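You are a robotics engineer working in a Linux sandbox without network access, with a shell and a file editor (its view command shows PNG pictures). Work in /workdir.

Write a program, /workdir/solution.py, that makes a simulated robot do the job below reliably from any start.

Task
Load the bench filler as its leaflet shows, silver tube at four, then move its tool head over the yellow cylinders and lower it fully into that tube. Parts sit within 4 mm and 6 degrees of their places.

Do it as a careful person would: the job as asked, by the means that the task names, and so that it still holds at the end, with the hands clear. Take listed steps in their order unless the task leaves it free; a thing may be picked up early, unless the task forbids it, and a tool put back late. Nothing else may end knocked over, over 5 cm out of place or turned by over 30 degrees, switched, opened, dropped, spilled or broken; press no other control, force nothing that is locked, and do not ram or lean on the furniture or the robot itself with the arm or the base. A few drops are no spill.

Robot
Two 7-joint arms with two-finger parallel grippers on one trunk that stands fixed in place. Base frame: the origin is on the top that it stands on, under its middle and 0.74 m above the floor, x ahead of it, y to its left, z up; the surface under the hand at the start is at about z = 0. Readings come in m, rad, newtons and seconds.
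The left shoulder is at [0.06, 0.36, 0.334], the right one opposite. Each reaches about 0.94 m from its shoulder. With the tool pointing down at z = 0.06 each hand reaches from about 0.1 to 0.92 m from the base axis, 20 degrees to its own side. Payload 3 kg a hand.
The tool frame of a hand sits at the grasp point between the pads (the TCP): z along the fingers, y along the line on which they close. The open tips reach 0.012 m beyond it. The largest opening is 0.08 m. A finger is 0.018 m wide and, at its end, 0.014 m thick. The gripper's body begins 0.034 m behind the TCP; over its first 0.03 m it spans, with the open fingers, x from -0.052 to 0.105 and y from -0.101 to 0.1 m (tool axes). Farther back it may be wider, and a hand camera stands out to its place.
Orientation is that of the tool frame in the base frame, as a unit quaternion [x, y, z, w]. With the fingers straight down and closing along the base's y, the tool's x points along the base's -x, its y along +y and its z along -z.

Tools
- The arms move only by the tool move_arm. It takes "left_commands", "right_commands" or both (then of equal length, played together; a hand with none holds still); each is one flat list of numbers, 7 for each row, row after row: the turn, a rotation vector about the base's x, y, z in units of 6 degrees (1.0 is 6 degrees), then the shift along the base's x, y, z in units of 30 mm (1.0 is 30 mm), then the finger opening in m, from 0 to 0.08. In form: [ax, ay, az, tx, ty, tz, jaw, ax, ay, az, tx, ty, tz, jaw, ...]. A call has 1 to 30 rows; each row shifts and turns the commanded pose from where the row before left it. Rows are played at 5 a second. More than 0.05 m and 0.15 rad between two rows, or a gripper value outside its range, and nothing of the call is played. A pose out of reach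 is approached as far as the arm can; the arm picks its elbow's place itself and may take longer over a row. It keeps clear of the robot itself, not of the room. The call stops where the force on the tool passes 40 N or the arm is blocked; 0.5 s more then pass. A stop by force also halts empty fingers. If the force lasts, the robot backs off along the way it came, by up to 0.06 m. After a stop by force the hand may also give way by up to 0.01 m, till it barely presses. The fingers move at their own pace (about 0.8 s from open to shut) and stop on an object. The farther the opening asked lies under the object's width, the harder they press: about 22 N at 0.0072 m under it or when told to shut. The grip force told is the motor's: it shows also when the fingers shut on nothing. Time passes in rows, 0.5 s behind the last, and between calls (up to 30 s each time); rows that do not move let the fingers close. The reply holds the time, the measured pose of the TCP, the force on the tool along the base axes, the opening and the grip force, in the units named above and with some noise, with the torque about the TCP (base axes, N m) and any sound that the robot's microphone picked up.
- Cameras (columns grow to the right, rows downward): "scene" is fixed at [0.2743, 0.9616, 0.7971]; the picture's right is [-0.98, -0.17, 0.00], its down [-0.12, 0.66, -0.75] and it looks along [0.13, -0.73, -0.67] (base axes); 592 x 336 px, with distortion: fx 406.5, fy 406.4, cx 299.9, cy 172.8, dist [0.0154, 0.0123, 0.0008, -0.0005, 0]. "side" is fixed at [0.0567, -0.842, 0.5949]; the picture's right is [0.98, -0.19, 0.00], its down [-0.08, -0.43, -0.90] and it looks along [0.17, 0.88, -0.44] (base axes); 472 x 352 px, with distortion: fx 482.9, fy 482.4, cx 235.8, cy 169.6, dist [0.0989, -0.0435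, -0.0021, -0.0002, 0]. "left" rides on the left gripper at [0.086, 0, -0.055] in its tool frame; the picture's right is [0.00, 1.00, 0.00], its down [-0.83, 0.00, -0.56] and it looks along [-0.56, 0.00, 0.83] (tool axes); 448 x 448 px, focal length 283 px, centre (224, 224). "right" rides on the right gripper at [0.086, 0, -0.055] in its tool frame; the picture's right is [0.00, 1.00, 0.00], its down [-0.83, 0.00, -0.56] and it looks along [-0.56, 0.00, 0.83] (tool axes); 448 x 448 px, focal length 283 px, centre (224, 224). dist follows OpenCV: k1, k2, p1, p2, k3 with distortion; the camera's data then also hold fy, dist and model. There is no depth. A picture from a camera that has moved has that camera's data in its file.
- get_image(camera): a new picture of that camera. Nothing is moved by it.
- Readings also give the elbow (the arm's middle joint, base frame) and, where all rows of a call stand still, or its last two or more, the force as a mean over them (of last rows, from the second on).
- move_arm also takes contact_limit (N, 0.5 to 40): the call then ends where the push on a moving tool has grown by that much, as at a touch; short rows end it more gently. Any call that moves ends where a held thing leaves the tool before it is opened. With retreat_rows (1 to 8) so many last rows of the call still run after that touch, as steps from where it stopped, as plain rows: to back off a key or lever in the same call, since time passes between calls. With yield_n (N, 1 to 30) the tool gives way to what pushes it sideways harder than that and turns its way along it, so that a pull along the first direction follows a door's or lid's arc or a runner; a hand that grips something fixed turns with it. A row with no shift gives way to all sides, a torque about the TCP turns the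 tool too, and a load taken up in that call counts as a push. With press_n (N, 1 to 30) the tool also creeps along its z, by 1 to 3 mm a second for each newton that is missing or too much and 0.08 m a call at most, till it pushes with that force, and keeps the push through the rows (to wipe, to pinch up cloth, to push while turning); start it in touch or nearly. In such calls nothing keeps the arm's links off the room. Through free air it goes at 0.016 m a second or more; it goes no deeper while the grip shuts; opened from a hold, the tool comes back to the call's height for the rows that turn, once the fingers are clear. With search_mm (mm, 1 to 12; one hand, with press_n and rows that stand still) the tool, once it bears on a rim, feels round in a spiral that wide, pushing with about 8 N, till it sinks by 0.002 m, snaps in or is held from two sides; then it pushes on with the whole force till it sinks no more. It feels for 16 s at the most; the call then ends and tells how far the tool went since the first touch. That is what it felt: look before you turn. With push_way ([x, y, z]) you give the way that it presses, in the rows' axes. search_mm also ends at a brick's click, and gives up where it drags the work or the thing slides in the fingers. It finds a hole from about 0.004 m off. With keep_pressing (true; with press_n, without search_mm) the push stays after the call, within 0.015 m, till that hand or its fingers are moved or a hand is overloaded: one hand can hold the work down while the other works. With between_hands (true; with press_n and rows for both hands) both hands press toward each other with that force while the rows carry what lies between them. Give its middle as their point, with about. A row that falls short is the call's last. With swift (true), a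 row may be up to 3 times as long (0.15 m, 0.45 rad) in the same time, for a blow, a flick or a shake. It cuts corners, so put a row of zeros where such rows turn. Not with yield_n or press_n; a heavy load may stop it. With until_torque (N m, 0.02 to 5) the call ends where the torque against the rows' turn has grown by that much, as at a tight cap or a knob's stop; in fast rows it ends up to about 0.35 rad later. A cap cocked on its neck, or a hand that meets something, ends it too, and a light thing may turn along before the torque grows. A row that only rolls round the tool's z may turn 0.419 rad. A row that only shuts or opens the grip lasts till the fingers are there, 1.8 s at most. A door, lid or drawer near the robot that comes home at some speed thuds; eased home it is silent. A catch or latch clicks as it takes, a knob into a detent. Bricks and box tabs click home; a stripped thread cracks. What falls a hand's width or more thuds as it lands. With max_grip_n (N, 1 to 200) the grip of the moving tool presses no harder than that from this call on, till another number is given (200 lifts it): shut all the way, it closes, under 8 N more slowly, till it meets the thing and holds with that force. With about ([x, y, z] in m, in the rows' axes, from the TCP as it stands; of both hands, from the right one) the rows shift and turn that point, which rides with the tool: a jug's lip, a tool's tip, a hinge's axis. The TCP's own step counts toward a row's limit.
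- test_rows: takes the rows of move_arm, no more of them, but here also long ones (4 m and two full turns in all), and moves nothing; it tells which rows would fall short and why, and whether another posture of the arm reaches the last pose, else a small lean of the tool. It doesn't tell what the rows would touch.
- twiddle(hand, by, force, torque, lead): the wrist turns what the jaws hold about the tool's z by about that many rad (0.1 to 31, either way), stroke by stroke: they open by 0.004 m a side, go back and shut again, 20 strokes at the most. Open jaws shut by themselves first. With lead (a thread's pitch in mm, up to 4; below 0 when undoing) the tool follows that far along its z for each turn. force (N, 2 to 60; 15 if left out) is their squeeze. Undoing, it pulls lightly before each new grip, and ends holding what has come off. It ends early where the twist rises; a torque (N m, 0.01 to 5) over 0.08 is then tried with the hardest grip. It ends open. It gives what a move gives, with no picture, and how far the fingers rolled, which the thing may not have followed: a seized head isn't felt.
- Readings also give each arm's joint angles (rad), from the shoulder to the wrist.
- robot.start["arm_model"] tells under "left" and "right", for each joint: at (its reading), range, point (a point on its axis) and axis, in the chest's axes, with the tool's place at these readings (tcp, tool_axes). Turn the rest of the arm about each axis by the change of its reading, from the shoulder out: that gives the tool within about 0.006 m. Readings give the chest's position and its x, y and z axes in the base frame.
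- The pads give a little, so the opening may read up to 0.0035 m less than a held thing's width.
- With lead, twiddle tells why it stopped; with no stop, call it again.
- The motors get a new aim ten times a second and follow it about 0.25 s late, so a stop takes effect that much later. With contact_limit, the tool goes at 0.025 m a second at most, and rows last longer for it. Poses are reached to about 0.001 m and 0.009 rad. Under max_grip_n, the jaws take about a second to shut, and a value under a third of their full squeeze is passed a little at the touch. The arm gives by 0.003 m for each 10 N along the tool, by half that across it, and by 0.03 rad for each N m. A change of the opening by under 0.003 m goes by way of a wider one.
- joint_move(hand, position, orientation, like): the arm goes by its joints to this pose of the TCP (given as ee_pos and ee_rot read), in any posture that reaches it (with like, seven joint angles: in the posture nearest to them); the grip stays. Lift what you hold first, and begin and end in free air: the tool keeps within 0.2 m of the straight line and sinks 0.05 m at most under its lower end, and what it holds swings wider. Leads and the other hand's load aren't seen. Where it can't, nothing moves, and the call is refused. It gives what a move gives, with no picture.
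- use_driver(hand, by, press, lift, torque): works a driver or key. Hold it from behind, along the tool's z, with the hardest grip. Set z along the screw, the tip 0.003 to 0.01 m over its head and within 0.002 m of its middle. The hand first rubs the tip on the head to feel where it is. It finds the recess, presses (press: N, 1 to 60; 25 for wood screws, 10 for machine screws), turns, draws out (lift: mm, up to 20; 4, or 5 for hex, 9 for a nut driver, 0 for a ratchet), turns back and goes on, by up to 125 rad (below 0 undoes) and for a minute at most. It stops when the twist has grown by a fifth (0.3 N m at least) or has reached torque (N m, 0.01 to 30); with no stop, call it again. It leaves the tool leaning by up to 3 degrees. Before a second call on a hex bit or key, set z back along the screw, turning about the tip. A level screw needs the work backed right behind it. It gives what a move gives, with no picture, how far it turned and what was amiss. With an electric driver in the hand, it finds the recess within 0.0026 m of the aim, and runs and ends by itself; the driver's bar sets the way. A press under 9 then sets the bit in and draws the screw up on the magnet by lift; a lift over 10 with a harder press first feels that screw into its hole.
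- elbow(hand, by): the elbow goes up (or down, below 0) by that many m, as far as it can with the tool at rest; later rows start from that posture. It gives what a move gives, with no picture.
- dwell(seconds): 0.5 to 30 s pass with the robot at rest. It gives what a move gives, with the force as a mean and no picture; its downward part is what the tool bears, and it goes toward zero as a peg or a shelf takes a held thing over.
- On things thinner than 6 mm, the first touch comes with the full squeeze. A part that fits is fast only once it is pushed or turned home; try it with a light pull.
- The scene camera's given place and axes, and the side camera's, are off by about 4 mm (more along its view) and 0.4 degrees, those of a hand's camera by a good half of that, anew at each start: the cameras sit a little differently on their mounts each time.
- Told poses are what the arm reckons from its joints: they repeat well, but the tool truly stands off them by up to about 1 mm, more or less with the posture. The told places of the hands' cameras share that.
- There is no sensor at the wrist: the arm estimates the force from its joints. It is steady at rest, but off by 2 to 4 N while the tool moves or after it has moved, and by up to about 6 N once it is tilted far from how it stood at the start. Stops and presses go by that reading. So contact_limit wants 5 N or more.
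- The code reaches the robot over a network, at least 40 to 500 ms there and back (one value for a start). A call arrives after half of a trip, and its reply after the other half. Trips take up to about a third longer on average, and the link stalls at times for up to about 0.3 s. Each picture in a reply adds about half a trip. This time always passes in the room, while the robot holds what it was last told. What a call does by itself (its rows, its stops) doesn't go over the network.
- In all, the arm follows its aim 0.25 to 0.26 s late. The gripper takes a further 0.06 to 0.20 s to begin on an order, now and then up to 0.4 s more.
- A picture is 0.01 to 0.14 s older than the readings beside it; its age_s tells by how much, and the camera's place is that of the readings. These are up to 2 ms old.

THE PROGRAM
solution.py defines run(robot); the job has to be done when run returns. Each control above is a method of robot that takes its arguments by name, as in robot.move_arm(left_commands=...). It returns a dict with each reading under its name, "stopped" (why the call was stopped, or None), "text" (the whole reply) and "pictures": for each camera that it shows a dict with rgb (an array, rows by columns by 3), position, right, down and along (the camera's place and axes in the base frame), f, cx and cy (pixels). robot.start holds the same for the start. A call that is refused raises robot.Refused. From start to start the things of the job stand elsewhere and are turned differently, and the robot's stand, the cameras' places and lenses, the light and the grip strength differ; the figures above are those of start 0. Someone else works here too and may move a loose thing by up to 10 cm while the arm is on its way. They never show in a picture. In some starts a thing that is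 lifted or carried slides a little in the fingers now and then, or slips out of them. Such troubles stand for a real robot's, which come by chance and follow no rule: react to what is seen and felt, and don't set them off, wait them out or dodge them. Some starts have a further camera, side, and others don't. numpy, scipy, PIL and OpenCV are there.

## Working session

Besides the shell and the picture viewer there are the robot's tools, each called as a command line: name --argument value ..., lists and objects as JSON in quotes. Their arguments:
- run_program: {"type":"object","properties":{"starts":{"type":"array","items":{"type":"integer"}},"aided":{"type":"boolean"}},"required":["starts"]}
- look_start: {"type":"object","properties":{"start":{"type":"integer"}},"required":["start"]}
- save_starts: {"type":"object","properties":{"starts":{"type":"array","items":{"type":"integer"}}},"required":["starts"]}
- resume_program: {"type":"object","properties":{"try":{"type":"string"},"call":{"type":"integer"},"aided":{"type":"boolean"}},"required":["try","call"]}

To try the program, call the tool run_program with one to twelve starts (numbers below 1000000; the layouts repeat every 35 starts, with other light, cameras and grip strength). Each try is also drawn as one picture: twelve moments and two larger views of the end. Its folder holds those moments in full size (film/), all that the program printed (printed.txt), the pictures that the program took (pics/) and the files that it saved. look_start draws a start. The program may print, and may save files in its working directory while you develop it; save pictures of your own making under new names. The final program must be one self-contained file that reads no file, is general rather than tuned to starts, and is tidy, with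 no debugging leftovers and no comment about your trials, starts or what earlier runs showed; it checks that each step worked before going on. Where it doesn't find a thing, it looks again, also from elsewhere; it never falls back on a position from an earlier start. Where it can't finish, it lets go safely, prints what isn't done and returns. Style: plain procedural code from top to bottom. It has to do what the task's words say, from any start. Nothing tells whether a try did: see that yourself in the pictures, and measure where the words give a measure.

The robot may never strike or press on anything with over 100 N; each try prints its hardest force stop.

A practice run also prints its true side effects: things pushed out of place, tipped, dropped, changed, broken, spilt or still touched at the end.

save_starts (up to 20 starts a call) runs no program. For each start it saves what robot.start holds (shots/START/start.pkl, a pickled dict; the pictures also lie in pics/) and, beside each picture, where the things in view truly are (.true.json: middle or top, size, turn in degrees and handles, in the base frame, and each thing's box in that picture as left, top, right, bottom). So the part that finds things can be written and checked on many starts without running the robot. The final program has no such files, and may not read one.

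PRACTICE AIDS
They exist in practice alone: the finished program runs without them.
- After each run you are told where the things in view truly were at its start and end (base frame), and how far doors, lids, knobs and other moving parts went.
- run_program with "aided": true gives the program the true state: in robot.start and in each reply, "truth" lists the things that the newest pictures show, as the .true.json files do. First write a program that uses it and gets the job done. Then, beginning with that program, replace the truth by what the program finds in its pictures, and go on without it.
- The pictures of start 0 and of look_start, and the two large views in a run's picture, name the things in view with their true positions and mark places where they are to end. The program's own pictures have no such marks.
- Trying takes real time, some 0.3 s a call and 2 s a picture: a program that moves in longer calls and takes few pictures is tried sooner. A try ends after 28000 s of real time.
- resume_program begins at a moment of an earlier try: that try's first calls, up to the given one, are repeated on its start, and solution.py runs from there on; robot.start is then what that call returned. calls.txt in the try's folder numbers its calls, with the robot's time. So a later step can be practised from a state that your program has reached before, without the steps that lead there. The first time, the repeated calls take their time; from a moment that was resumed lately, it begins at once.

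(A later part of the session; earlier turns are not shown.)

run_program --starts '[2,4,5,6,7,8,9,10,11,12]' --aided true

```text
start 2: the program ran to its end; ended at 336 s after 234 calls; force stops 0; side effects: none; picture: runs/013_start2/film.png
truly, at the start (base frame, m): small yellow cylinder middle [0.224, -0.049, 0.035], turned -133.0 degrees; short black tube middle [0.239, 0.57, 0.063], turned -90.0 degrees; small yellow cylinder middle [0.257, -0.149, 0.035], turned -101.0 degrees; short black tube middle [0.471, 0.57, 0.063], turned -90.0 degrees; small yellow cylinder middle [0.376, -0.099, 0.035], turned -92.0 degrees; short black tube middle [0.355, 0.57, 0.063], turned -90.0 degrees; small yellow cylinder middle [0.358, -0.207, 0.035], turned 54.0 degrees; short silver tube middle [0.297, 0.57, 0.063], turned -90.0 degrees; small yellow cylinder middle [0.455, -0.057, 0.035], turned 93.0 degrees; short black tube middle [0.413, 0.57, 0.063], turned -90.0 degrees; hose chart middle [0.624, -0.54, 0.133], turned -90.0 degrees; filler leaflet middle [0.614, 0.02, 0.133], turned -90.0 degrees; yellow hose plug middle [0.375, -0.37, 0.008], turned -90.0 degrees; blue hose plug middle [0.375, -0.43, 0.008], turned -90.0 degrees; yellow hose plug middle [0.375, -0.29, 0.008], turned -90.0 degrees; blue hose plug middle [0.375, -0.51, 0.008], turned -90.0 degrees
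truly, at the end (base frame, m): small yellow cylinder middle [0.36, 0.347, 0.051], turned -1.0 degrees; short black tube middle [0.36, 0.043, 0.086], turned 180.0 degrees; small yellow cylinder middle [0.359, 0.119, 0.051], turned 0.0 degrees; short black tube middle [0.359, 0.195, 0.086], turned -152.0 degrees; small yellow cylinder middle [0.36, 0.194, 0.051], turned 0.0 degrees; short black tube middle [0.36, 0.346, 0.086], turned -175.0 degrees; small yellow cylinder middle [0.36, 0.043, 0.051], turned 90.0 degrees; short silver tube middle [0.36, 0.12, 0.086], turned -165.0 degrees; small yellow cylinder middle [0.36, 0.272, 0.051], turned 0.0 degrees; short black tube middle [0.359, 0.271, 0.086], turned -167.0 degrees
truly, parts that move: filler tool head slides from 0 (shut) to 40 (open) mm: 0 at the start, 0 to 40 on the way, 40 at the end; filler carriage slides from 0 (shut) to 407 (open) mm: 0 at the start, 0 to 331.9 on the way, 330.9 at the end
SLID t2 131 [1.8 0.4 1.7] 0
SLID t3 149 [ 0.8 -0.5  3.5] 0
SLID t4 166 [1.3 0.4 4. ] 0

start 4: the program ran to its end; ended at 359 s after 248 calls; force stops 0; side effects: bf tube3 on the floor; picture: runs/013_start4/film.png
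truly, at the start (base frame, m): small yellow cylinder middle [0.142, 0.072, 0.035], turned -177.0 degrees; short black tube middle [0.239, 0.57, 0.063], turned -90.0 degrees; small yellow cylinder middle [0.242, -0.076, 0.035], turned 13.0 degrees; short black tube middle [0.471, 0.57, 0.063], turned -90.0 degrees; small yellow cylinder middle [0.351, -0.071, 0.035], turned 166.0 degrees; short black tube middle [0.355, 0.57, 0.063], turned -90.0 degrees; small yellow cylinder middle [0.382, -0.209, 0.035], turned 42.0 degrees; short silver tube middle [0.297, 0.57, 0.063], turned -90.0 degrees; small yellow cylinder middle [0.432, -0.094, 0.035], turned -93.0 degrees; short black tube middle [0.413, 0.57, 0.063], turned -90.0 degrees; yellow hose plug middle [0.375, -0.29, 0.008], turned -90.0 degrees; hose chart middle [0.624, -0.54, 0.133], turned -90.0 degrees; filler carriage middle [0.415, 0.45, 0.182], slid to 0.0 (shut 0.0, open 0.407); filler tool head middle [0.361, 0.45, 0.249], slid to 0.0 (shut 0.0, open 0.04); filler leaflet middle [0.599, 0.018, 0.133], turned -94.0 degrees
truly, at the end (base frame, m): small yellow cylinder middle [0.36, 0.347, 0.051], turned 180.0 degrees; short black tube middle [0.361, 0.045, 0.088], turned -180.0 degrees; small yellow cylinder middle [0.36, 0.195, 0.051], turned 90.0 degrees; short black tube middle [0.361, 0.195, 0.086], turned -151.0 degrees; small yellow cylinder middle [0.361, 0.102, 0.042], turned -180.0 degrees; short black tube middle [0.36, 0.348, 0.086], turned -180.0 degrees; small yellow cylinder middle [0.361, 0.04, 0.054], turned -180.0 degrees; short silver tube middle [-0.267, -0.151, -0.727], turned -110.0 degrees; small yellow cylinder middle [0.432, -0.094, 0.035], turned -93.0 degrees; short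 black tube middle [0.36, 0.271, 0.074], turned -165.0 degrees
truly, parts that move: filler carriage slides from 0 (shut) to 407 (open) mm: 0 at the start, 0 to 332.1 on the way, 331 at the end; filler tool head slides from 0 (shut) to 40 (open) mm: 0 at the start, 0 to 40 on the way, 40 at the end
LOST h0 38 [0.2526 0.1794 0.1049] stopped (right hand): the held thing left the tool; the commanded pose is now the measured one [0.199, 0.177, 0.035] 0
MOVED h0 [0.199 0.177 0.   ] [0.236 0.244 0.   ] 49
LOST h1 75 [0.3554 0.1004 0.0985] stopped (right hand): the held thing left the tool; the commanded pose is now the measured one [0.359, 0.1, 0.042] 98
noplan h3
SLID h4 108 [-0.2  0.4  0.3] 4
BAD h4 [0.361, 0.037, 0.054] 7
BAD t3 [0.36, 0.271, 0.074] 0
SLID t1 188 [-0.5 -0.4  2.5] 1
BAD t1 [0.042, -0.056, 0.013] 90
BAD t0 [0.361, 0.045, 0.088] 7

start 5: the program ran to its end; ended at 323 s after 233 calls; force stops 0; side effects: none; picture: runs/013_start5/film.png
truly, at the start (base frame, m): small yellow cylinder middle [0.177, -0.038, 0.035], turned 56.0 degrees; short black tube middle [0.239, 0.57, 0.063], turned -90.0 degrees; small yellow cylinder middle [0.205, -0.126, 0.035], turned -97.0 degrees; short black tube middle [0.471, 0.57, 0.063], turned -90.0 degrees; small yellow cylinder middle [0.418, -0.107, 0.035], turned 170.0 degrees; short black tube middle [0.355, 0.57, 0.063], turned -90.0 degrees; small yellow cylinder middle [0.303, -0.238, 0.035], turned -71.0 degrees; short silver tube middle [0.297, 0.57, 0.063], turned -90.0 degrees; small yellow cylinder middle [0.437, -0.186, 0.035], turned 3.0 degrees; short black tube middle [0.413, 0.57, 0.063], turned -90.0 degrees; hose chart middle [0.624, -0.54, 0.133], turned -90.0 degrees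; filler leaflet middle [0.59, 0.089, 0.133], turned -94.0 degrees; yellow hose plug middle [0.375, -0.37, 0.008], turned -90.0 degrees; blue hose plug middle [0.375, -0.43, 0.008], turned -90.0 degrees; yellow hose plug middle [0.375, -0.29, 0.008], turned -90.0 degrees; blue hose plug middle [0.375, -0.51, 0.008], turned -90.0 degrees
truly, at the end (base frame, m): small yellow cylinder middle [0.36, 0.347, 0.051], turned 180.0 degrees; short black tube middle [0.359, 0.044, 0.086], turned 180.0 degrees; small yellow cylinder middle [0.359, 0.194, 0.051], turned 90.0 degrees; short black tube middle [0.359, 0.195, 0.086], turned -150.0 degrees; small yellow cylinder middle [0.36, 0.271, 0.051], turned -90.0 degrees; short black tube middle [0.36, 0.347, 0.086], turned 180.0 degrees; small yellow cylinder middle [0.36, 0.043, 0.051], turned 90.0 degrees; short silver tube middle [0.36, 0.12, 0.086], turned -165.0 degrees; small yellow cylinder middle [0.359, 0.119, 0.051], turned 89.0 degrees; short black tube middle [0.36, 0.271, 0.086], turned -165.0 degrees
truly, parts that move: filler tool head slides from 0 (shut) to 40 (open) mm: 0 at the start, 0 to 40 on the way, 40 at the end; filler carriage slides from 0 (shut) to 407 (open) mm: 0 at the start, 0 to 331.6 on the way, 330.9 at the end

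start 6: the program ran to its end; ended at 328 s after 235 calls; force stops 0; side effects: none; picture: runs/013_start6/film.png
truly, at the start (base frame, m): small yellow cylinder middle [0.235, -0.109, 0.035], turned 3.0 degrees; short black tube middle [0.239, 0.47, 0.063], turned -90.0 degrees; small yellow cylinder middle [0.219, -0.222, 0.035], turned 163.0 degrees; short black tube middle [0.471, 0.47, 0.063], turned -90.0 degrees; small yellow cylinder middle [0.343, -0.175, 0.035], turned -91.0 degrees; short black tube middle [0.355, 0.47, 0.063], turned -90.0 degrees; small yellow cylinder middle [0.324, -0.282, 0.035], turned -113.0 degrees; short silver tube middle [0.297, 0.47, 0.063], turned -90.0 degrees; small yellow cylinder middle [0.428, -0.194, 0.035], turned -97.0 degrees; short black tube middle [0.413, 0.47, 0.063], turned -90.0 degrees; filler leaflet middle [0.59, -0.053, 0.133], turned -91.0 degrees; yellow hose plug middle [0.375, -0.47, 0.008], turned -90.0 degrees; yellow hose plug middle [0.375, -0.39, 0.008], turned -90.0 degrees; blue hose plug middle [0.375, -0.53, 0.008], turned -90.0 degrees; yellow air hose middle [0.27, -0.43, 0.003]; blue hose plug middle [0.375, -0.61, 0.008], turned -90.0 degrees
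truly, at the end (base frame, m): small yellow cylinder middle [0.36, 0.247, 0.051], turned 90.0 degrees; short black tube middle [0.359, -0.057, 0.086], turned -120.0 degrees; small yellow cylinder middle [0.36, 0.019, 0.051], turned -90.0 degrees; short black tube middle [0.36, 0.096, 0.086], turned -165.0 degrees; small yellow cylinder middle [0.36, 0.171, 0.051], turned 90.0 degrees; short black tube middle [0.36, 0.247, 0.086], turned 180.0 degrees; small yellow cylinder middle [0.36, -0.057, 0.051], turned -90.0 degrees; short silver tube middle [0.36, 0.019, 0.086], turned -165.0 degrees; small yellow cylinder middle [0.36, 0.095, 0.051], turned 0.0 degrees; short black tube middle [0.36, 0.172, 0.086], turned -150.0 degrees
truly, parts that move: filler tool head slides from 0 (shut) to 40 (open) mm: 0 at the start, 0 to 40 on the way, 40 at the end; filler carriage slides from 0 (shut) to 407 (open) mm: 0 at the start, 0 to 332 on the way, 331.2 at the end

start 7: the program ran to its end; ended at 391 s after 234 calls; force stops 0; side effects: bf tube4 on the floor; picture: runs/013_start7/film.png
truly, at the start (base frame, m): small yellow cylinder middle [0.133, -0.013, 0.035], turned -47.0 degrees; short black tube middle [0.239, 0.57, 0.063], turned -90.0 degrees; small yellow cylinder middle [0.248, -0.176, 0.035], turned -78.0 degrees; short black tube middle [0.471, 0.57, 0.063], turned -90.0 degrees; small yellow cylinder middle [0.34, -0.066, 0.035], turned -166.0 degrees; short black tube middle [0.355, 0.57, 0.063], turned -90.0 degrees; small yellow cylinder middle [0.391, -0.201, 0.035], turned -24.0 degrees; short silver tube middle [0.297, 0.57, 0.063], turned -90.0 degrees; small yellow cylinder middle [0.433, -0.081, 0.035],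 turned -34.0 degrees; short black tube middle [0.413, 0.57, 0.063], turned -90.0 degrees; filler tool head middle [0.361, 0.45, 0.249], slid to 0.0 (shut 0.0, open 0.04); filler carriage middle [0.415, 0.45, 0.182], slid to 0.0 (shut 0.0, open 0.407); hose chart middle [0.624, -0.54, 0.133], turned -90.0 degrees; yellow hose plug middle [0.375, -0.37, 0.008], turned -90.0 degrees; yellow hose plug middle [0.375, -0.29, 0.008], turned -90.0 degrees; blue hose plug middle [0.375, -0.43, 0.008], turned -90.0 degrees
truly, at the end (base frame, m): small yellow cylinder middle [0.361, 0.272, 0.051], turned 180.0 degrees; short black tube middle [0.36, 0.045, 0.086], turned -180.0 degrees; small yellow cylinder middle [0.36, 0.119, 0.051], turned 90.0 degrees; short black tube middle [0.36, 0.194, 0.086], turned -168.0 degrees; small yellow cylinder middle [0.361, 0.348, 0.051], turned 0.0 degrees; short black tube middle [0.362, 0.348, 0.086], turned -178.0 degrees; small yellow cylinder middle [0.361, 0.044, 0.051], turned 0.0 degrees; short silver tube middle [0.36, 0.12, 0.086], turned -164.0 degrees; small yellow cylinder middle [0.36, 0.195, 0.051], turned 0.0 degrees
truly, parts that move: filler tool head slides from 0 (shut) to 40 (open) mm: 0 at the start, 0 to 40 on the way, 40 at the end; filler carriage slides from 0 (shut) to 407 (open) mm: 0 at the start, 0 to 332 on the way, 331 at the end
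SLID t3 147 [10.9  0.4 19.5] 3
BAD t3 [0.362, 0.348, 0.086] 0
BAD t0 [0.36, 0.045, 0.086] 0

start 8: the program ran to its end; ended at 337 s after 237 calls; force stops 0; side effects: none; picture: runs/013_start8/film.png
truly, at the start (base frame, m): small yellow cylinder middle [0.262, -0.039, 0.035], turned 7.0 degrees; short black tube middle [0.239, 0.57, 0.063], turned -90.0 degrees; small yellow cylinder middle [0.101, -0.168, 0.035], turned 166.0 degrees; short black tube middle [0.471, 0.57, 0.063], turned -90.0 degrees; small yellow cylinder middle [0.35, -0.066, 0.035], turned 178.0 degrees; short black tube middle [0.355, 0.57, 0.063], turned -90.0 degrees; small yellow cylinder middle [0.296, -0.216, 0.035], turned 150.0 degrees; short silver tube middle [0.297, 0.57, 0.063], turned -90.0 degrees; small yellow cylinder middle [0.437, -0.168, 0.035], turned 88.0 degrees; short black tube middle [0.413, 0.57, 0.063], turned -90.0 degrees; filler leaflet middle [0.614, 0.02, 0.133], turned -90.0 degrees; hose chart middle [0.624, -0.54, 0.133], turned -90.0 degrees; yellow hose plug middle [0.375, -0.37, 0.008], turned -90.0 degrees; yellow hose plug middle [0.375, -0.29, 0.008], turned -90.0 degrees; blue hose plug middle [0.375, -0.43, 0.008], turned -90.0 degrees; filler tool head middle [0.361, 0.45, 0.249], slid to 0.0 (shut 0.0, open 0.04)
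truly, at the end (base frame, m): small yellow cylinder middle [0.36, 0.347, 0.051], turned 90.0 degrees; short black tube middle [0.359, 0.044, 0.086], turned -180.0 degrees; small yellow cylinder middle [0.36, 0.043, 0.051], turned -90.0 degrees; short black tube middle [0.359, 0.196, 0.086], turned -150.0 degrees; small yellow cylinder middle [0.36, 0.27, 0.051], turned -180.0 degrees; short black tube middle [0.359, 0.346, 0.086], turned -180.0 degrees; small yellow cylinder middle [0.359, 0.114, 0.056], turned -11.0 degrees; short silver tube middle [0.361, 0.119, 0.09], turned -164.0 degrees; small yellow cylinder middle [0.36, 0.195, 0.051], turned 180.0 degrees; short black tube middle [0.359, 0.269, 0.086], turned -165.0 degrees
truly, parts that move: filler tool head slides from 0 (shut) to 40 (open) mm: 0 at the start, 0 to 23 on the way, 20.6 at the end; filler carriage slides from 0 (shut) to 407 (open) mm: 0 at the start, 0 to 336.9 on the way, 336.9 at the end
SLID h2 71 [2.  1.  0.3] 0
SLID h3 88 [-11.9   5.   14.5] 15
BAD h3 [0.358, 0.113, 0.056] 9
BAD t3 [0.359, 0.269, 0.086] 0
BAD t1 [0.361, 0.119, 0.09] 8

start 9: the program ran to its end; ended at 312 s after 251 calls; force stops 1, the hardest at 40 N; side effects: none; picture: runs/013_start9/film.png
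truly, at the start (base frame, m): small yellow cylinder middle [0.167, -0.081, 0.035], turned -108.0 degrees; short black tube middle [0.239, 0.57, 0.063], turned -90.0 degrees; small yellow cylinder middle [0.188, -0.226, 0.035], turned 39.0 degrees; short black tube middle [0.471, 0.57, 0.063], turned -90.0 degrees; small yellow cylinder middle [0.282, -0.082, 0.035], turned -73.0 degrees; short black tube middle [0.355, 0.57, 0.063], turned -90.0 degrees; small yellow cylinder middle [0.352, -0.197, 0.035], turned -47.0 degrees; short silver tube middle [0.297, 0.57, 0.063], turned -90.0 degrees; small yellow cylinder middle [0.43, -0.08, 0.035], turned -70.0 degrees; short black tube middle [0.413, 0.57, 0.063], turned -90.0 degrees; filler tool head middle [0.361, 0.45, 0.249], slid to 0.0 (shut 0.0, open 0.04); filler carriage middle [0.415, 0.45, 0.182], slid to 0.0 (shut 0.0, open 0.407); hose chart middle [0.624, -0.54, 0.133], turned -90.0 degrees; yellow hose plug middle [0.375, -0.37, 0.008], turned -90.0 degrees; blue hose plug middle [0.375, -0.43, 0.008], turned -90.0 degrees; yellow hose plug middle [0.375, -0.29, 0.008], turned -90.0 degrees
truly, at the end (base frame, m): small yellow cylinder middle [0.36, 0.195, 0.051], turned 0.0 degrees; short black tube middle [0.36, 0.043, 0.074], turned -179.0 degrees; small yellow cylinder middle [0.188, -0.226, 0.035], turned 39.0 degrees; short black tube middle [0.359, 0.196, 0.086], turned -152.0 degrees; small yellow cylinder middle [0.36, 0.347, 0.051], turned 91.0 degrees; short black tube middle [0.361, 0.346, 0.086], turned -180.0 degrees; small yellow cylinder middle [0.36, 0.119, 0.051], turned 90.0 degrees; short silver tube middle [0.36, 0.119, 0.086], turned -165.0 degrees; small yellow cylinder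 middle [0.36, 0.272, 0.051], turned -90.0 degrees; short black tube middle [0.359, 0.271, 0.086], turned -165.0 degrees
truly, parts that move: filler tool head slides from 0 (shut) to 40 (open) mm: 0 at the start, 0 to 40 on the way, 40 at the end; filler carriage slides from 0 (shut) to 407 (open) mm: 0 at the start, 0 to 331.6 on the way, 331.3 at the end
SLID h0 39 [1.4 2.3 1.2] 1
SLID h2 73 [-0.2  3.4 -0.4] 0
SLID h3 90 [0.4 2.6 0.7] 0
notravel
notravel
notravel
notravel
SLID t4 164 [2.4 0.5 2.2] 1
BAD t0 [0.36, 0.043, 0.074] 0

start 10: the program ran to its end; ended at 351 s after 251 calls; force stops 0; side effects: none; picture: runs/013_start10/film.png
truly, at the start (base frame, m): small yellow cylinder middle [0.24, 0.03, 0.035], turned -163.0 degrees; short black tube middle [0.239, 0.62, 0.063], turned -90.0 degrees; small yellow cylinder middle [0.247, -0.191, 0.035], turned -116.0 degrees; short black tube middle [0.471, 0.62, 0.063], turned -90.0 degrees; small yellow cylinder middle [0.352, -0.015, 0.035], turned -105.0 degrees; short black tube middle [0.355, 0.62, 0.063], turned -90.0 degrees; small yellow cylinder middle [0.343, -0.109, 0.035], turned -22.0 degrees; short silver tube middle [0.297, 0.62, 0.063], turned -90.0 degrees; small yellow cylinder middle [0.443, -0.042, 0.035], turned 8.0 degrees; short black tube middle [0.413, 0.62, 0.063], turned -90.0 degrees; filler leaflet middle [0.611, 0.101, 0.133], turned -90.0 degrees; yellow hose plug middle [0.375, -0.24, 0.008], turned -90.0 degrees; yellow hose plug middle [0.375, -0.32, 0.008], turned -90.0 degrees; filler tool head middle [0.361, 0.5, 0.249], slid to 0.0 (shut 0.0, open 0.04); filler carriage middle [0.415, 0.5, 0.182], slid to 0.0 (shut 0.0, open 0.407); blue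 hose plug middle [0.375, -0.38, 0.008], turned -90.0 degrees
truly, at the end (base frame, m): small yellow cylinder middle [0.36, 0.397, 0.051], turned -90.0 degrees; short black tube middle [0.36, 0.094, 0.086], turned 150.0 degrees; small yellow cylinder middle [0.36, 0.093, 0.051], turned -90.0 degrees; short black tube middle [0.36, 0.246, 0.086], turned -135.0 degrees; small yellow cylinder middle [0.36, 0.321, 0.051], turned -90.0 degrees; short black tube middle [0.359, 0.397, 0.086], turned -180.0 degrees; small yellow cylinder middle [0.36, 0.17, 0.051], turned 90.0 degrees; short silver tube middle [0.36, 0.171, 0.086], turned -150.0 degrees; small yellow cylinder middle [0.36, 0.245, 0.051], turned 0.0 degrees; short black tube middle [0.359, 0.321, 0.086], turned -150.0 degrees
truly, parts that move: filler tool head slides from 0 (shut) to 40 (open) mm: 0 at the start, 0 to 40 on the way, 40 at the end; filler carriage slides from 0 (shut) to 407 (open) mm: 0 at the start, 0 to 331.5 on the way, 330.9 at the end
BAD t1 [0.36, 0.171, 0.086] 0

start 11: the program ran to its end; ended at 381 s after 246 calls; force stops 0; side effects: none; picture: runs/013_start11/film.png
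truly, at the start (base frame, m): small yellow cylinder middle [0.085, -0.111, 0.035], turned 54.0 degrees; short black tube middle [0.239, 0.57, 0.063], turned -90.0 degrees; small yellow cylinder middle [0.244, -0.182, 0.035], turned -156.0 degrees; short black tube middle [0.471, 0.57, 0.063], turned -90.0 degrees; small yellow cylinder middle [0.225, -0.075, 0.035], turned -169.0 degrees; short black tube middle [0.355, 0.57, 0.063], turned -90.0 degrees; small yellow cylinder middle [0.408, -0.215, 0.035], turned -89.0 degrees; short silver tube middle [0.297, 0.57, 0.063], turned -90.0 degrees; small yellow cylinder middle [0.422, -0.13, 0.035], turned 109.0 degrees; short black tube middle [0.413, 0.57, 0.063], turned -90.0 degrees; filler tool head middle [0.361, 0.45, 0.249], slid to 0.0 (shut 0.0, open 0.04); filler carriage middle [0.415, 0.45, 0.182], slid to 0.0 (shut 0.0, open 0.407); hose chart middle [0.624, -0.54, 0.133], turned -90.0 degrees; yellow hose plug middle [0.375, -0.37, 0.008], turned -90.0 degrees; blue hose plug middle [0.375, -0.43, 0.008], turned -90.0 degrees; yellow hose plug middle [0.375, -0.29, 0.008], turned -90.0 degrees
truly, at the end (base frame, m): small yellow cylinder middle [0.085, -0.111, 0.035], turned 54.0 degrees; short black tube middle [0.36, 0.043, 0.086], turned 180.0 degrees; small yellow cylinder middle [0.361, 0.119, 0.051], turned -89.0 degrees; short black tube middle [0.36, 0.195, 0.074], turned -150.0 degrees; small yellow cylinder middle [0.36, 0.348, 0.051], turned -90.0 degrees; short black tube middle [0.36, 0.348, 0.086], turned -180.0 degrees; small yellow cylinder middle [0.36, 0.043, 0.051], turned 0.0 degrees; short silver tube middle [0.361, 0.119, 0.086], turned -165.0 degrees; small yellow cylinder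 middle [0.36, 0.271, 0.051], turned 179.0 degrees; short black tube middle [0.359, 0.271, 0.086], turned -165.0 degrees
truly, parts that move: filler tool head slides from 0 (shut) to 40 (open) mm: 0 at the start, 0 to 40 on the way, 40 at the end; filler carriage slides from 0 (shut) to 407 (open) mm: 0 at the start, 0 to 331.5 on the way, 330.9 at the end
SLID h0 38 [-0.1 -2.5 -0.5] 0
notravel
notravel
notravel
notravel
BAD t4 [0.36, 0.195, 0.074] 0

start 12: the program ran to its end; ended at 303 s after 242 calls; force stops 0; side effects: none; picture: runs/013_start12/film.png
truly, at the start (base frame, m): small yellow cylinder middle [0.115, -0.155, 0.035], turned -155.0 degrees; short black tube middle [0.239, 0.52, 0.063], turned -90.0 degrees; small yellow cylinder middle [0.221, -0.27, 0.035], turned 0.0 degrees; short black tube middle [0.471, 0.52, 0.063], turned -90.0 degrees; small yellow cylinder middle [0.208, -0.113, 0.035], turned 112.0 degrees; short black tube middle [0.355, 0.52, 0.063], turned -90.0 degrees; small yellow cylinder middle [0.397, -0.21, 0.035], turned 28.0 degrees; short silver tube middle [0.297, 0.52, 0.063], turned -90.0 degrees; small yellow cylinder middle [0.42, -0.115, 0.035], turned -80.0 degrees; short black tube middle [0.413, 0.52, 0.063], turned -90.0 degrees; filler tool head middle [0.361, 0.4, 0.249], slid to 0.0 (shut 0.0, open 0.04); filler carriage middle [0.415, 0.4, 0.182], slid to 0.0 (shut 0.0, open 0.407); hose chart middle [0.624, -0.59, 0.133], turned -90.0 degrees; blue hose plug middle [0.375, -0.48, 0.008], turned -90.0 degrees; yellow hose plug middle [0.375, -0.42, 0.008], turned -90.0 degrees; blue hose plug middle [0.375, -0.56, 0.008], turned -90.0 degrees
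truly, at the end (base frame, m): small yellow cylinder middle [0.36, 0.145, 0.051], turned -90.0 degrees; short black tube middle [0.36, -0.006, 0.074], turned 180.0 degrees; small yellow cylinder middle [0.221, -0.27, 0.035], turned 0.0 degrees; short black tube middle [0.36, 0.145, 0.086], turned -150.0 degrees; small yellow cylinder middle [0.36, 0.298, 0.051], turned -90.0 degrees; short black tube middle [0.359, 0.298, 0.086], turned -165.0 degrees; small yellow cylinder middle [0.36, 0.069, 0.051], turned -1.0 degrees; short silver tube middle [0.359, 0.068, 0.086], turned 180.0 degrees; small yellow cylinder middle [0.36, 0.221, 0.051], turned -90.0 degrees; short black tube middle [0.359, 0.221, 0.086], turned -165.0 degrees
truly, parts that move: filler tool head slides from 0 (shut) to 40 (open) mm: 0 at the start, 0 to 40 on the way, 40 at the end; filler carriage slides from 0 (shut) to 407 (open) mm: 0 at the start, 0 to 331.9 on the way, 331.2 at the end
notravel
notravel
notravel
notravel
BAD t0 [0.36, -0.006, 0.074] 0
```

```bash
cd /workdir; grep -v " jm \|truth" runs/012_start0/log.txt | cut -c1-170 | head -70
```

```text
[4 8 p-1] look survey 0 -25 0.02098141521994411
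[6 11 p0] look cal 0 -10 0.12021875064016241
[8 14 p1] look cal -45 -25 0.01565388660684175
[10 17 p2] look cal -80 -25 0.030580816970400042
[12 20 p3] look cal -150 -30 0.7300026821616067
[17 32 p4] look cal 0 -10 0.03769537851131771
[19 36 p5] look cal 45 -25 0.03661084252051096
[21 38 p6] look cal 80 -25 0.05456732000801308
[23 41 p7] look cal 150 -25 0.12493222167418369
[25 45 p8] look survey 60 -25 0.04401415102132291
[27 47 p9] look survey 30 -25 0.01106363161235245
[28 47 p10] pick plan h0 right cost 1.21 lean -20 yaw 77 [ 1.01  0.25  0.09  2.56 -0.17  0.68 -0.09]
[31 53 p11] pick plan h0 right cost 1.19 lean -20 yaw 78 [ 1.39  0.35 -0.23  2.4   0.02  0.74 -0.21]
[37 63 p13] w 0.0449 [ 1.1 -2.7 -1. ]
[38 66 p13] put plan cost 0.21 yaw -150 [ 1.32  0.79 -0.18  1.7  -0.23  0.4  -2.26]
[42 75 p14] TEXT move_arm stopped in row 6 (right hand): the force on the tool changed by as much as was asked; the commanded pose now lies on the row's line, as far alon
[42 75 p14] down 0.7999999999999952 [-1.1 -2.3  0.3]
[46 79 p16] pick plan h1 right cost 1.28 lean -20 yaw 143 [ 1.99  0.47 -0.97  2.86  0.65  0.06 -2.08]
[53 93 p18] w 0.0449 [-1.2 -2.4 -2.4]
[54 96 p18] put plan cost 0.26 yaw -150 [ 1.59  0.7  -0.46  2.    0.24  0.23 -2.62]
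[58 103 p19] TEXT move_arm stopped in row 6 (right hand): the force on the tool changed by as much as was asked; the commanded pose now lies on the row's line, as far alo
[58 103 p19] down 0.6999999999999923 [ 0.5 -5.   0.6]
[62 107 p21] pick plan h2 right cost 1.02 lean -20 yaw 122 [ 1.46  0.41 -0.84  2.64 -0.18  0.26 -1.3 ]
[69 121 p23] w 0.0449 [-1.2 -0.6 -1.1]
[70 123 p23] put plan cost 0.22 yaw -150 [ 1.38  0.52 -0.34  2.26 -0.24  0.09 -2.32]
[76 134 p24] TEXT move_arm stopped in row 5 (right hand): the force on the tool changed by as much as was asked; the commanded pose now lies on the row's line, as far alo
[76 134 p24] down 6.09999999999998 [-1.1 -3.6  0.1]
[80 138 p26] pick plan h3 left cost 1.81 lean 10 yaw -66 [ 1.36  0.48  0.    2.3  -0.18  0.2   0.39]
[89 159 p28] w 0.0449 [0.7 1.3 1.2]
[90 161 p28] put plan cost 0.86 yaw -30 [ 0.96  0.21 -0.2   2.75 -0.14  0.02  0.39]
[94 168 p29] TEXT move_arm stopped in row 6 (left hand): the force on the tool changed by as much as was asked; the commanded pose now lies on the row's line, as far alon
[94 168 p29] down 3.399999999999986 [ 0.9  1.3 -0.2]
[98 173 p31] pick plan h4 left cost 0.70 lean -10 yaw -163 [ 1.22  0.76 -0.04  1.7  -0.23  0.69 -1.48]
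[105 187 p33] w 0.0456 [0.7 1.7 1.4]
[106 189 p33] put plan cost 0.21 yaw -150 [ 1.01  0.3  -0.11  2.47 -0.38  0.37 -1.36]
[109 195 p34] TEXT move_arm stopped in row 6 (left hand): the force on the tool changed by as much as was asked; the commanded pose now lies on the row's line, as far alo
[109 195 p34] down -0.800000000000009 [0.  1.7 1.7]
[114 203 p36] look row 0 -20 0.01755096409785004
[117 208 p37] look rack 0 -25 0.022821188162751933
[119 212 p38] look rack -60 -10 0.04535569446713718
[120 212 p39] pick plan t2 left cost 1.86 lean 20 yaw -150 [ 1.06 -0.6  -1.69  2.64 -0.74  0.99 -2.56]
[126 223 p41] w 0.025 [0.8 0.9 0.9]
[127 226 p41] put plan cost 0.36 yaw 135 [ 1.15 -0.21 -0.93  2.79 -0.46  0.85 -3.29]
[133 239 p42] TEXT move_arm stopped in row 17 (left hand): the force on the tool changed by as much as was asked; the commanded pose now lies on the row's line, as far al
[133 239 p42] down 0.5000000000000282 [0.6 0.4 3. ]
[137 243 p44] pick plan t3 left cost 1.35 lean 20 yaw -135 [ 0.78  0.41 -1.19  2.5   0.62  0.95 -3.29]
[145 257 p46] w 0.0254 [1.4 0.1 2.2]
[146 260 p46] put plan cost 0.04 yaw 150 [ 0.81 -0.06 -0.37  2.71 -0.07  0.84 -3.17]
[152 274 p47] TEXT move_arm stopped in row 17 (left hand): the force on the tool changed by as much as was asked; the commanded pose now lies on the row's line, as far al
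[152 274 p47] down 0.5000000000000004 [2.  0.3 2.1]
[156 278 p49] pick plan t4 left cost 0.55 lean -20 yaw 30 [-0.13  0.27 -0.25  2.34  0.15  0.89  0.03]
[164 295 p51] w 0.025 [1.  1.1 0.9]
[165 298 p51] put plan cost 0.01 yaw -45 [ 0.66  0.04 -0.02  2.59 -0.07  0.87 -0.09]
[169 308 p52] TEXT move_arm stopped in row 16 (left hand): the force on the tool changed by as much as was asked; the commanded pose now lies on the row's line, as far al
[169 308 p52] down 0.20000000000003348 [1.7 0.4 2.8]
[173 312 p54] pick plan t1 left cost 1.19 lean -20 yaw 60 [ 0.46 -0.26 -1.21  2.86 -0.19  0.71  0.51]
[181 327 p56] w 0.025 [ 0.2 -0.2  1.6]
[182 330 p56] put plan cost 0.02 yaw -30 [ 0.76  0.15 -0.02  2.43  0.1   0.91  0.15]
[187 344 p57] TEXT move_arm stopped in row 16 (left hand): the force on the tool changed by as much as was asked; the commanded pose now lies on the row's line, as far al
[187 344 p57] down -0.2999999999999947 [ 2.1 -1.3  1. ]
[191 348 p59] pick plan t0 left cost 1.83 lean 20 yaw -135 [ 0.45 -1.   -1.53  2.89 -1.08  1.25 -2.32]
[199 363 p61] w 0.025 [0.7 0.  1.1]
[200 366 p61] put plan cost 0.02 yaw 135 [ 0.75  0.28  0.13  2.23 -0.01  0.98 -3.05]
[201 368 p61] TEXT joint_move stopped (left hand): the held thing left the tool; the commanded pose is now the measured one ['stopped (left hand): the held thing left the
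[204 374 p62] look lost tube -30 -10 0.07108923975969847
[206 378 p63] look lost tube 60 -25 0.018214902461903885
[208 380 p64] look lost tube 30 -25 0.2715617893833008
[209 380 p65] pick plan t0 left cost 1.82 lean 20 yaw -133 [ 0.44 -0.94 -1.52  2.9  -1.04  1.2  -2.32]
[215 392 p67] w 0.025 [1.  0.5 2.6]
[216 394 p67] put plan cost 0.02 yaw 135 [ 0.75  0.28  0.12  2.23 -0.    0.98 -3.05]
```

```bash
cd /workdir; echo S7; grep -A32 "pick plan t2" runs/013_start7/log.txt | cut -c1-190; echo; grep -A14 "pick plan t4" runs/013_start7/log.txt | cut -c1-190; echo S8; grep -A16 "pick plan h3" runs/013_start8/log.txt | cut -c1-190
```

```text
S7
[117 186 p38] pick plan t2 left cost 2.03 lean 20 yaw -135 [ 1.01 -0.67 -1.76  2.56 -0.74  1.01 -2.44]
[119 192 p38]  jm left [0.355 0.57  0.152] qerr 0.005
[120 192 p39] truth ['short black tube', [0.355, 0.57, 0.063], -90.0, 0, [0.005, 0.12]]
[123 196 p40] truth ['short black tube', [0.355, 0.57, 0.063], -90.0, 1, [0.005, 0.12]]
[123 196 p40] w 0.025 [-0.4 -0.9  1.7]
[124 198 p40] put plan cost 0.44 yaw 135 [ 1.14 -0.31 -1.09  2.82 -0.66  0.89 -3.29]
[125 200 p40]  jm left [0.3543 0.641  0.2219] qerr 0.004
[126 202 p40]  jm left [0.4557 0.515  0.2851] qerr 0.011
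[127 205 p40]  jm left [0.46   0.3469 0.3245] qerr 0.021
[128 207 p40]  jm left [0.36   0.3469 0.2045] qerr 0.030
[129 207 p41] truth ['short black tube', [0.361, 0.347, 0.16], 180.0, 1, [0.102, 0.218]]
[130 212 p41] TEXT move_arm stopped in row 17 (left hand): the force on the tool changed by as much as was asked; the commanded pose now lies on the row's line, as far along as the tool got 
[130 212 p41] down 0.40000000000001146 [-1.3  0.4  1.6]
[131 212 p42] truth ['short black tube', [0.361, 0.347, 0.086], 180.0, 1, [0.028, 0.143]]
[134 215 p43] truth ['short black tube', [0.361, 0.347, 0.086], 180.0, 0, [0.028, 0.143]]
[134 215 p43] pick plan t3 left cost 1.26 lean 20 yaw -60 [ 0.27  0.16 -0.84  2.61  0.87  0.63 -2.38]
[136 220 p43]  jm left [0.46   0.3472 0.2397] qerr 0.010
[137 223 p43]  jm left [0.4997 0.5143 0.1864] qerr 0.011
[138 225 p43]  jm left [0.413 0.57  0.152] qerr 0.095
[139 225 p44] truth ['short black tube', [0.413, 0.57, 0.063], -90.0, 0, [0.005, 0.12]]
[142 228 p45] truth ['short black tube', [0.413, 0.57, 0.063], -90.0, 0, [0.005, 0.12]]
[142 228 p45] w 0.0248 [1.5 0.1 2.1]
[143 231 p45] put plan cost 0.16 yaw -135 [ 0.45 -0.17 -0.27  2.86  0.39  0.69 -2.5 ]
[144 233 p45]  jm left [0.4125 0.5696 0.2709] qerr 0.021
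[145 235 p45]  jm left [0.4859 0.4203 0.3574] qerr 0.006
[146 236 p45]  jm left [0.3593 0.2709 0.204 ] qerr 0.016
[147 236 p46] truth ['short black tube', [0.365, 0.273, 0.143], -169.0, 3, [0.085, 0.201]]
[149 239 p46] TEXT move_arm stopped in row 2 (left hand): the force on the tool changed by as much as was asked; the commanded pose now lies on the row's line, as far along as the tool got [
[149 239 p46] down 57.09999999999999 [-0.4 -1.5  2.3]
[150 239 p47] truth ['short black tube', [0.361, 0.271, 0.143], -170.0, 6, [0.084, 0.201]]
[153 243 p48] truth ['short black tube', [0.362, 0.348, 0.086], -178.0, 0, [0.028, 0.143]]
[153 243 p48] pick plan t4 left cost 0.55 lean 20 yaw -135 [-0.37  0.3  -0.13  2.28  0.17  0.91 -2.98]
[154 246 p48] TEXT move_arm None ['heard: thud, thud']

[153 243 p48] pick plan t4 left cost 0.55 lean 20 yaw -135 [-0.37  0.3  -0.13  2.28  0.17  0.91 -2.98]
[154 246 p48] TEXT move_arm None ['heard: thud, thud']
[155 248 p48]  jm left [0.5126 0.4197 0.3796] qerr 0.019
[156 250 p48]  jm left [0.471 0.57  0.152] qerr 0.009
[157 250 p49] truth ['short black tube', [0.471, 0.57, 0.063], -90.0, 0, [0.005, 0.12]]
[160 254 p50] truth ['short black tube', [0.471, 0.57, 0.063], -90.0, 0, [0.005, 0.12]]
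[160 254 p50] w 0.0248 [-0.3  0.3  0.3]
[161 256 p50] put plan cost 0.02 yaw 150 [ 0.19 -0.03  0.32  2.67  0.    0.85 -3.17]
[162 258 p50]  jm left [0.4876 0.2889 0.2618] qerr 0.027
[163 260 p50]  jm left [0.3596 0.1952 0.2049] qerr 0.029
[164 260 p51] truth ['short black tube', [0.36, 0.195, 0.16], -165.0, 0, [0.103, 0.218]]
[165 265 p51] TEXT move_arm stopped in row 17 (left hand): the force on the tool changed by as much as was asked; the commanded pose now lies on the row's line, as far along as the tool got 
[165 265 p51] down 1.600000000000018 [-2.6  0.4  2.5]
[166 265 p52] truth ['short black tube', [0.36, 0.194, 0.086], -168.0, 0, [0.028, 0.143]]
[169 268 p53] truth ['short black tube', [0.36, 0.194, 0.086], -168.0, 0, [0.028, 0.143]]
S8
[77 102 p25] pick plan h3 right cost 1.45 lean -20 yaw 0 [ 0.88  0.08 -0.35  2.87  0.4   0.53  0.15]
[78 104 p25] TEXT move_arm None ['head pan, tilt: [0.145, 1.155]']
[79 107 p25] TEXT joint_move None ['head pan, tilt: [0.145, 1.155]']
[79 107 p25]  jm right [ 0.3269 -0.0112  0.141 ] qerr 0.019
[80 110 p25] TEXT joint_move None ['head pan, tilt: [0.145, 1.155]']
[80 110 p25]  jm right [ 0.296 -0.216  0.103] qerr 0.048
[81 110 p26] truth ['small yellow cylinder', [0.296, -0.216, 0.035], 150.0, 0, [0.0, 0.07]]
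[82 111 p26] TEXT move_arm None ['head pan, tilt: [0.145, 1.155]']
[83 113 p26] TEXT move_arm None ['head pan, tilt: [0.145, 1.155]']
[84 113 p27] truth ['small yellow cylinder', [0.296, -0.216, 0.035], 150.0, 0, [0.0, 0.07]]
[84 113 p27] w 0.0447 [-3.   1.9  0.2]
[85 114 p27] TEXT move_arm None ['head pan, tilt: [0.145, 1.155]']
[85 114 p27] put plan cost 0.29 yaw -150 [ 1.16  0.47 -0.2   2.29 -0.73  0.1  -1.96]
[86 118 p27] TEXT joint_move None ['head pan, tilt: [0.145, 1.155]']
[86 118 p27]  jm right [0.3438 0.035  0.1258] qerr 0.063
[87 120 p27] TEXT joint_move None ['head pan, tilt: [0.145, 1.155]']
[87 120 p27]  jm right [0.3599 0.1188 0.0934] qerr 0.014
```

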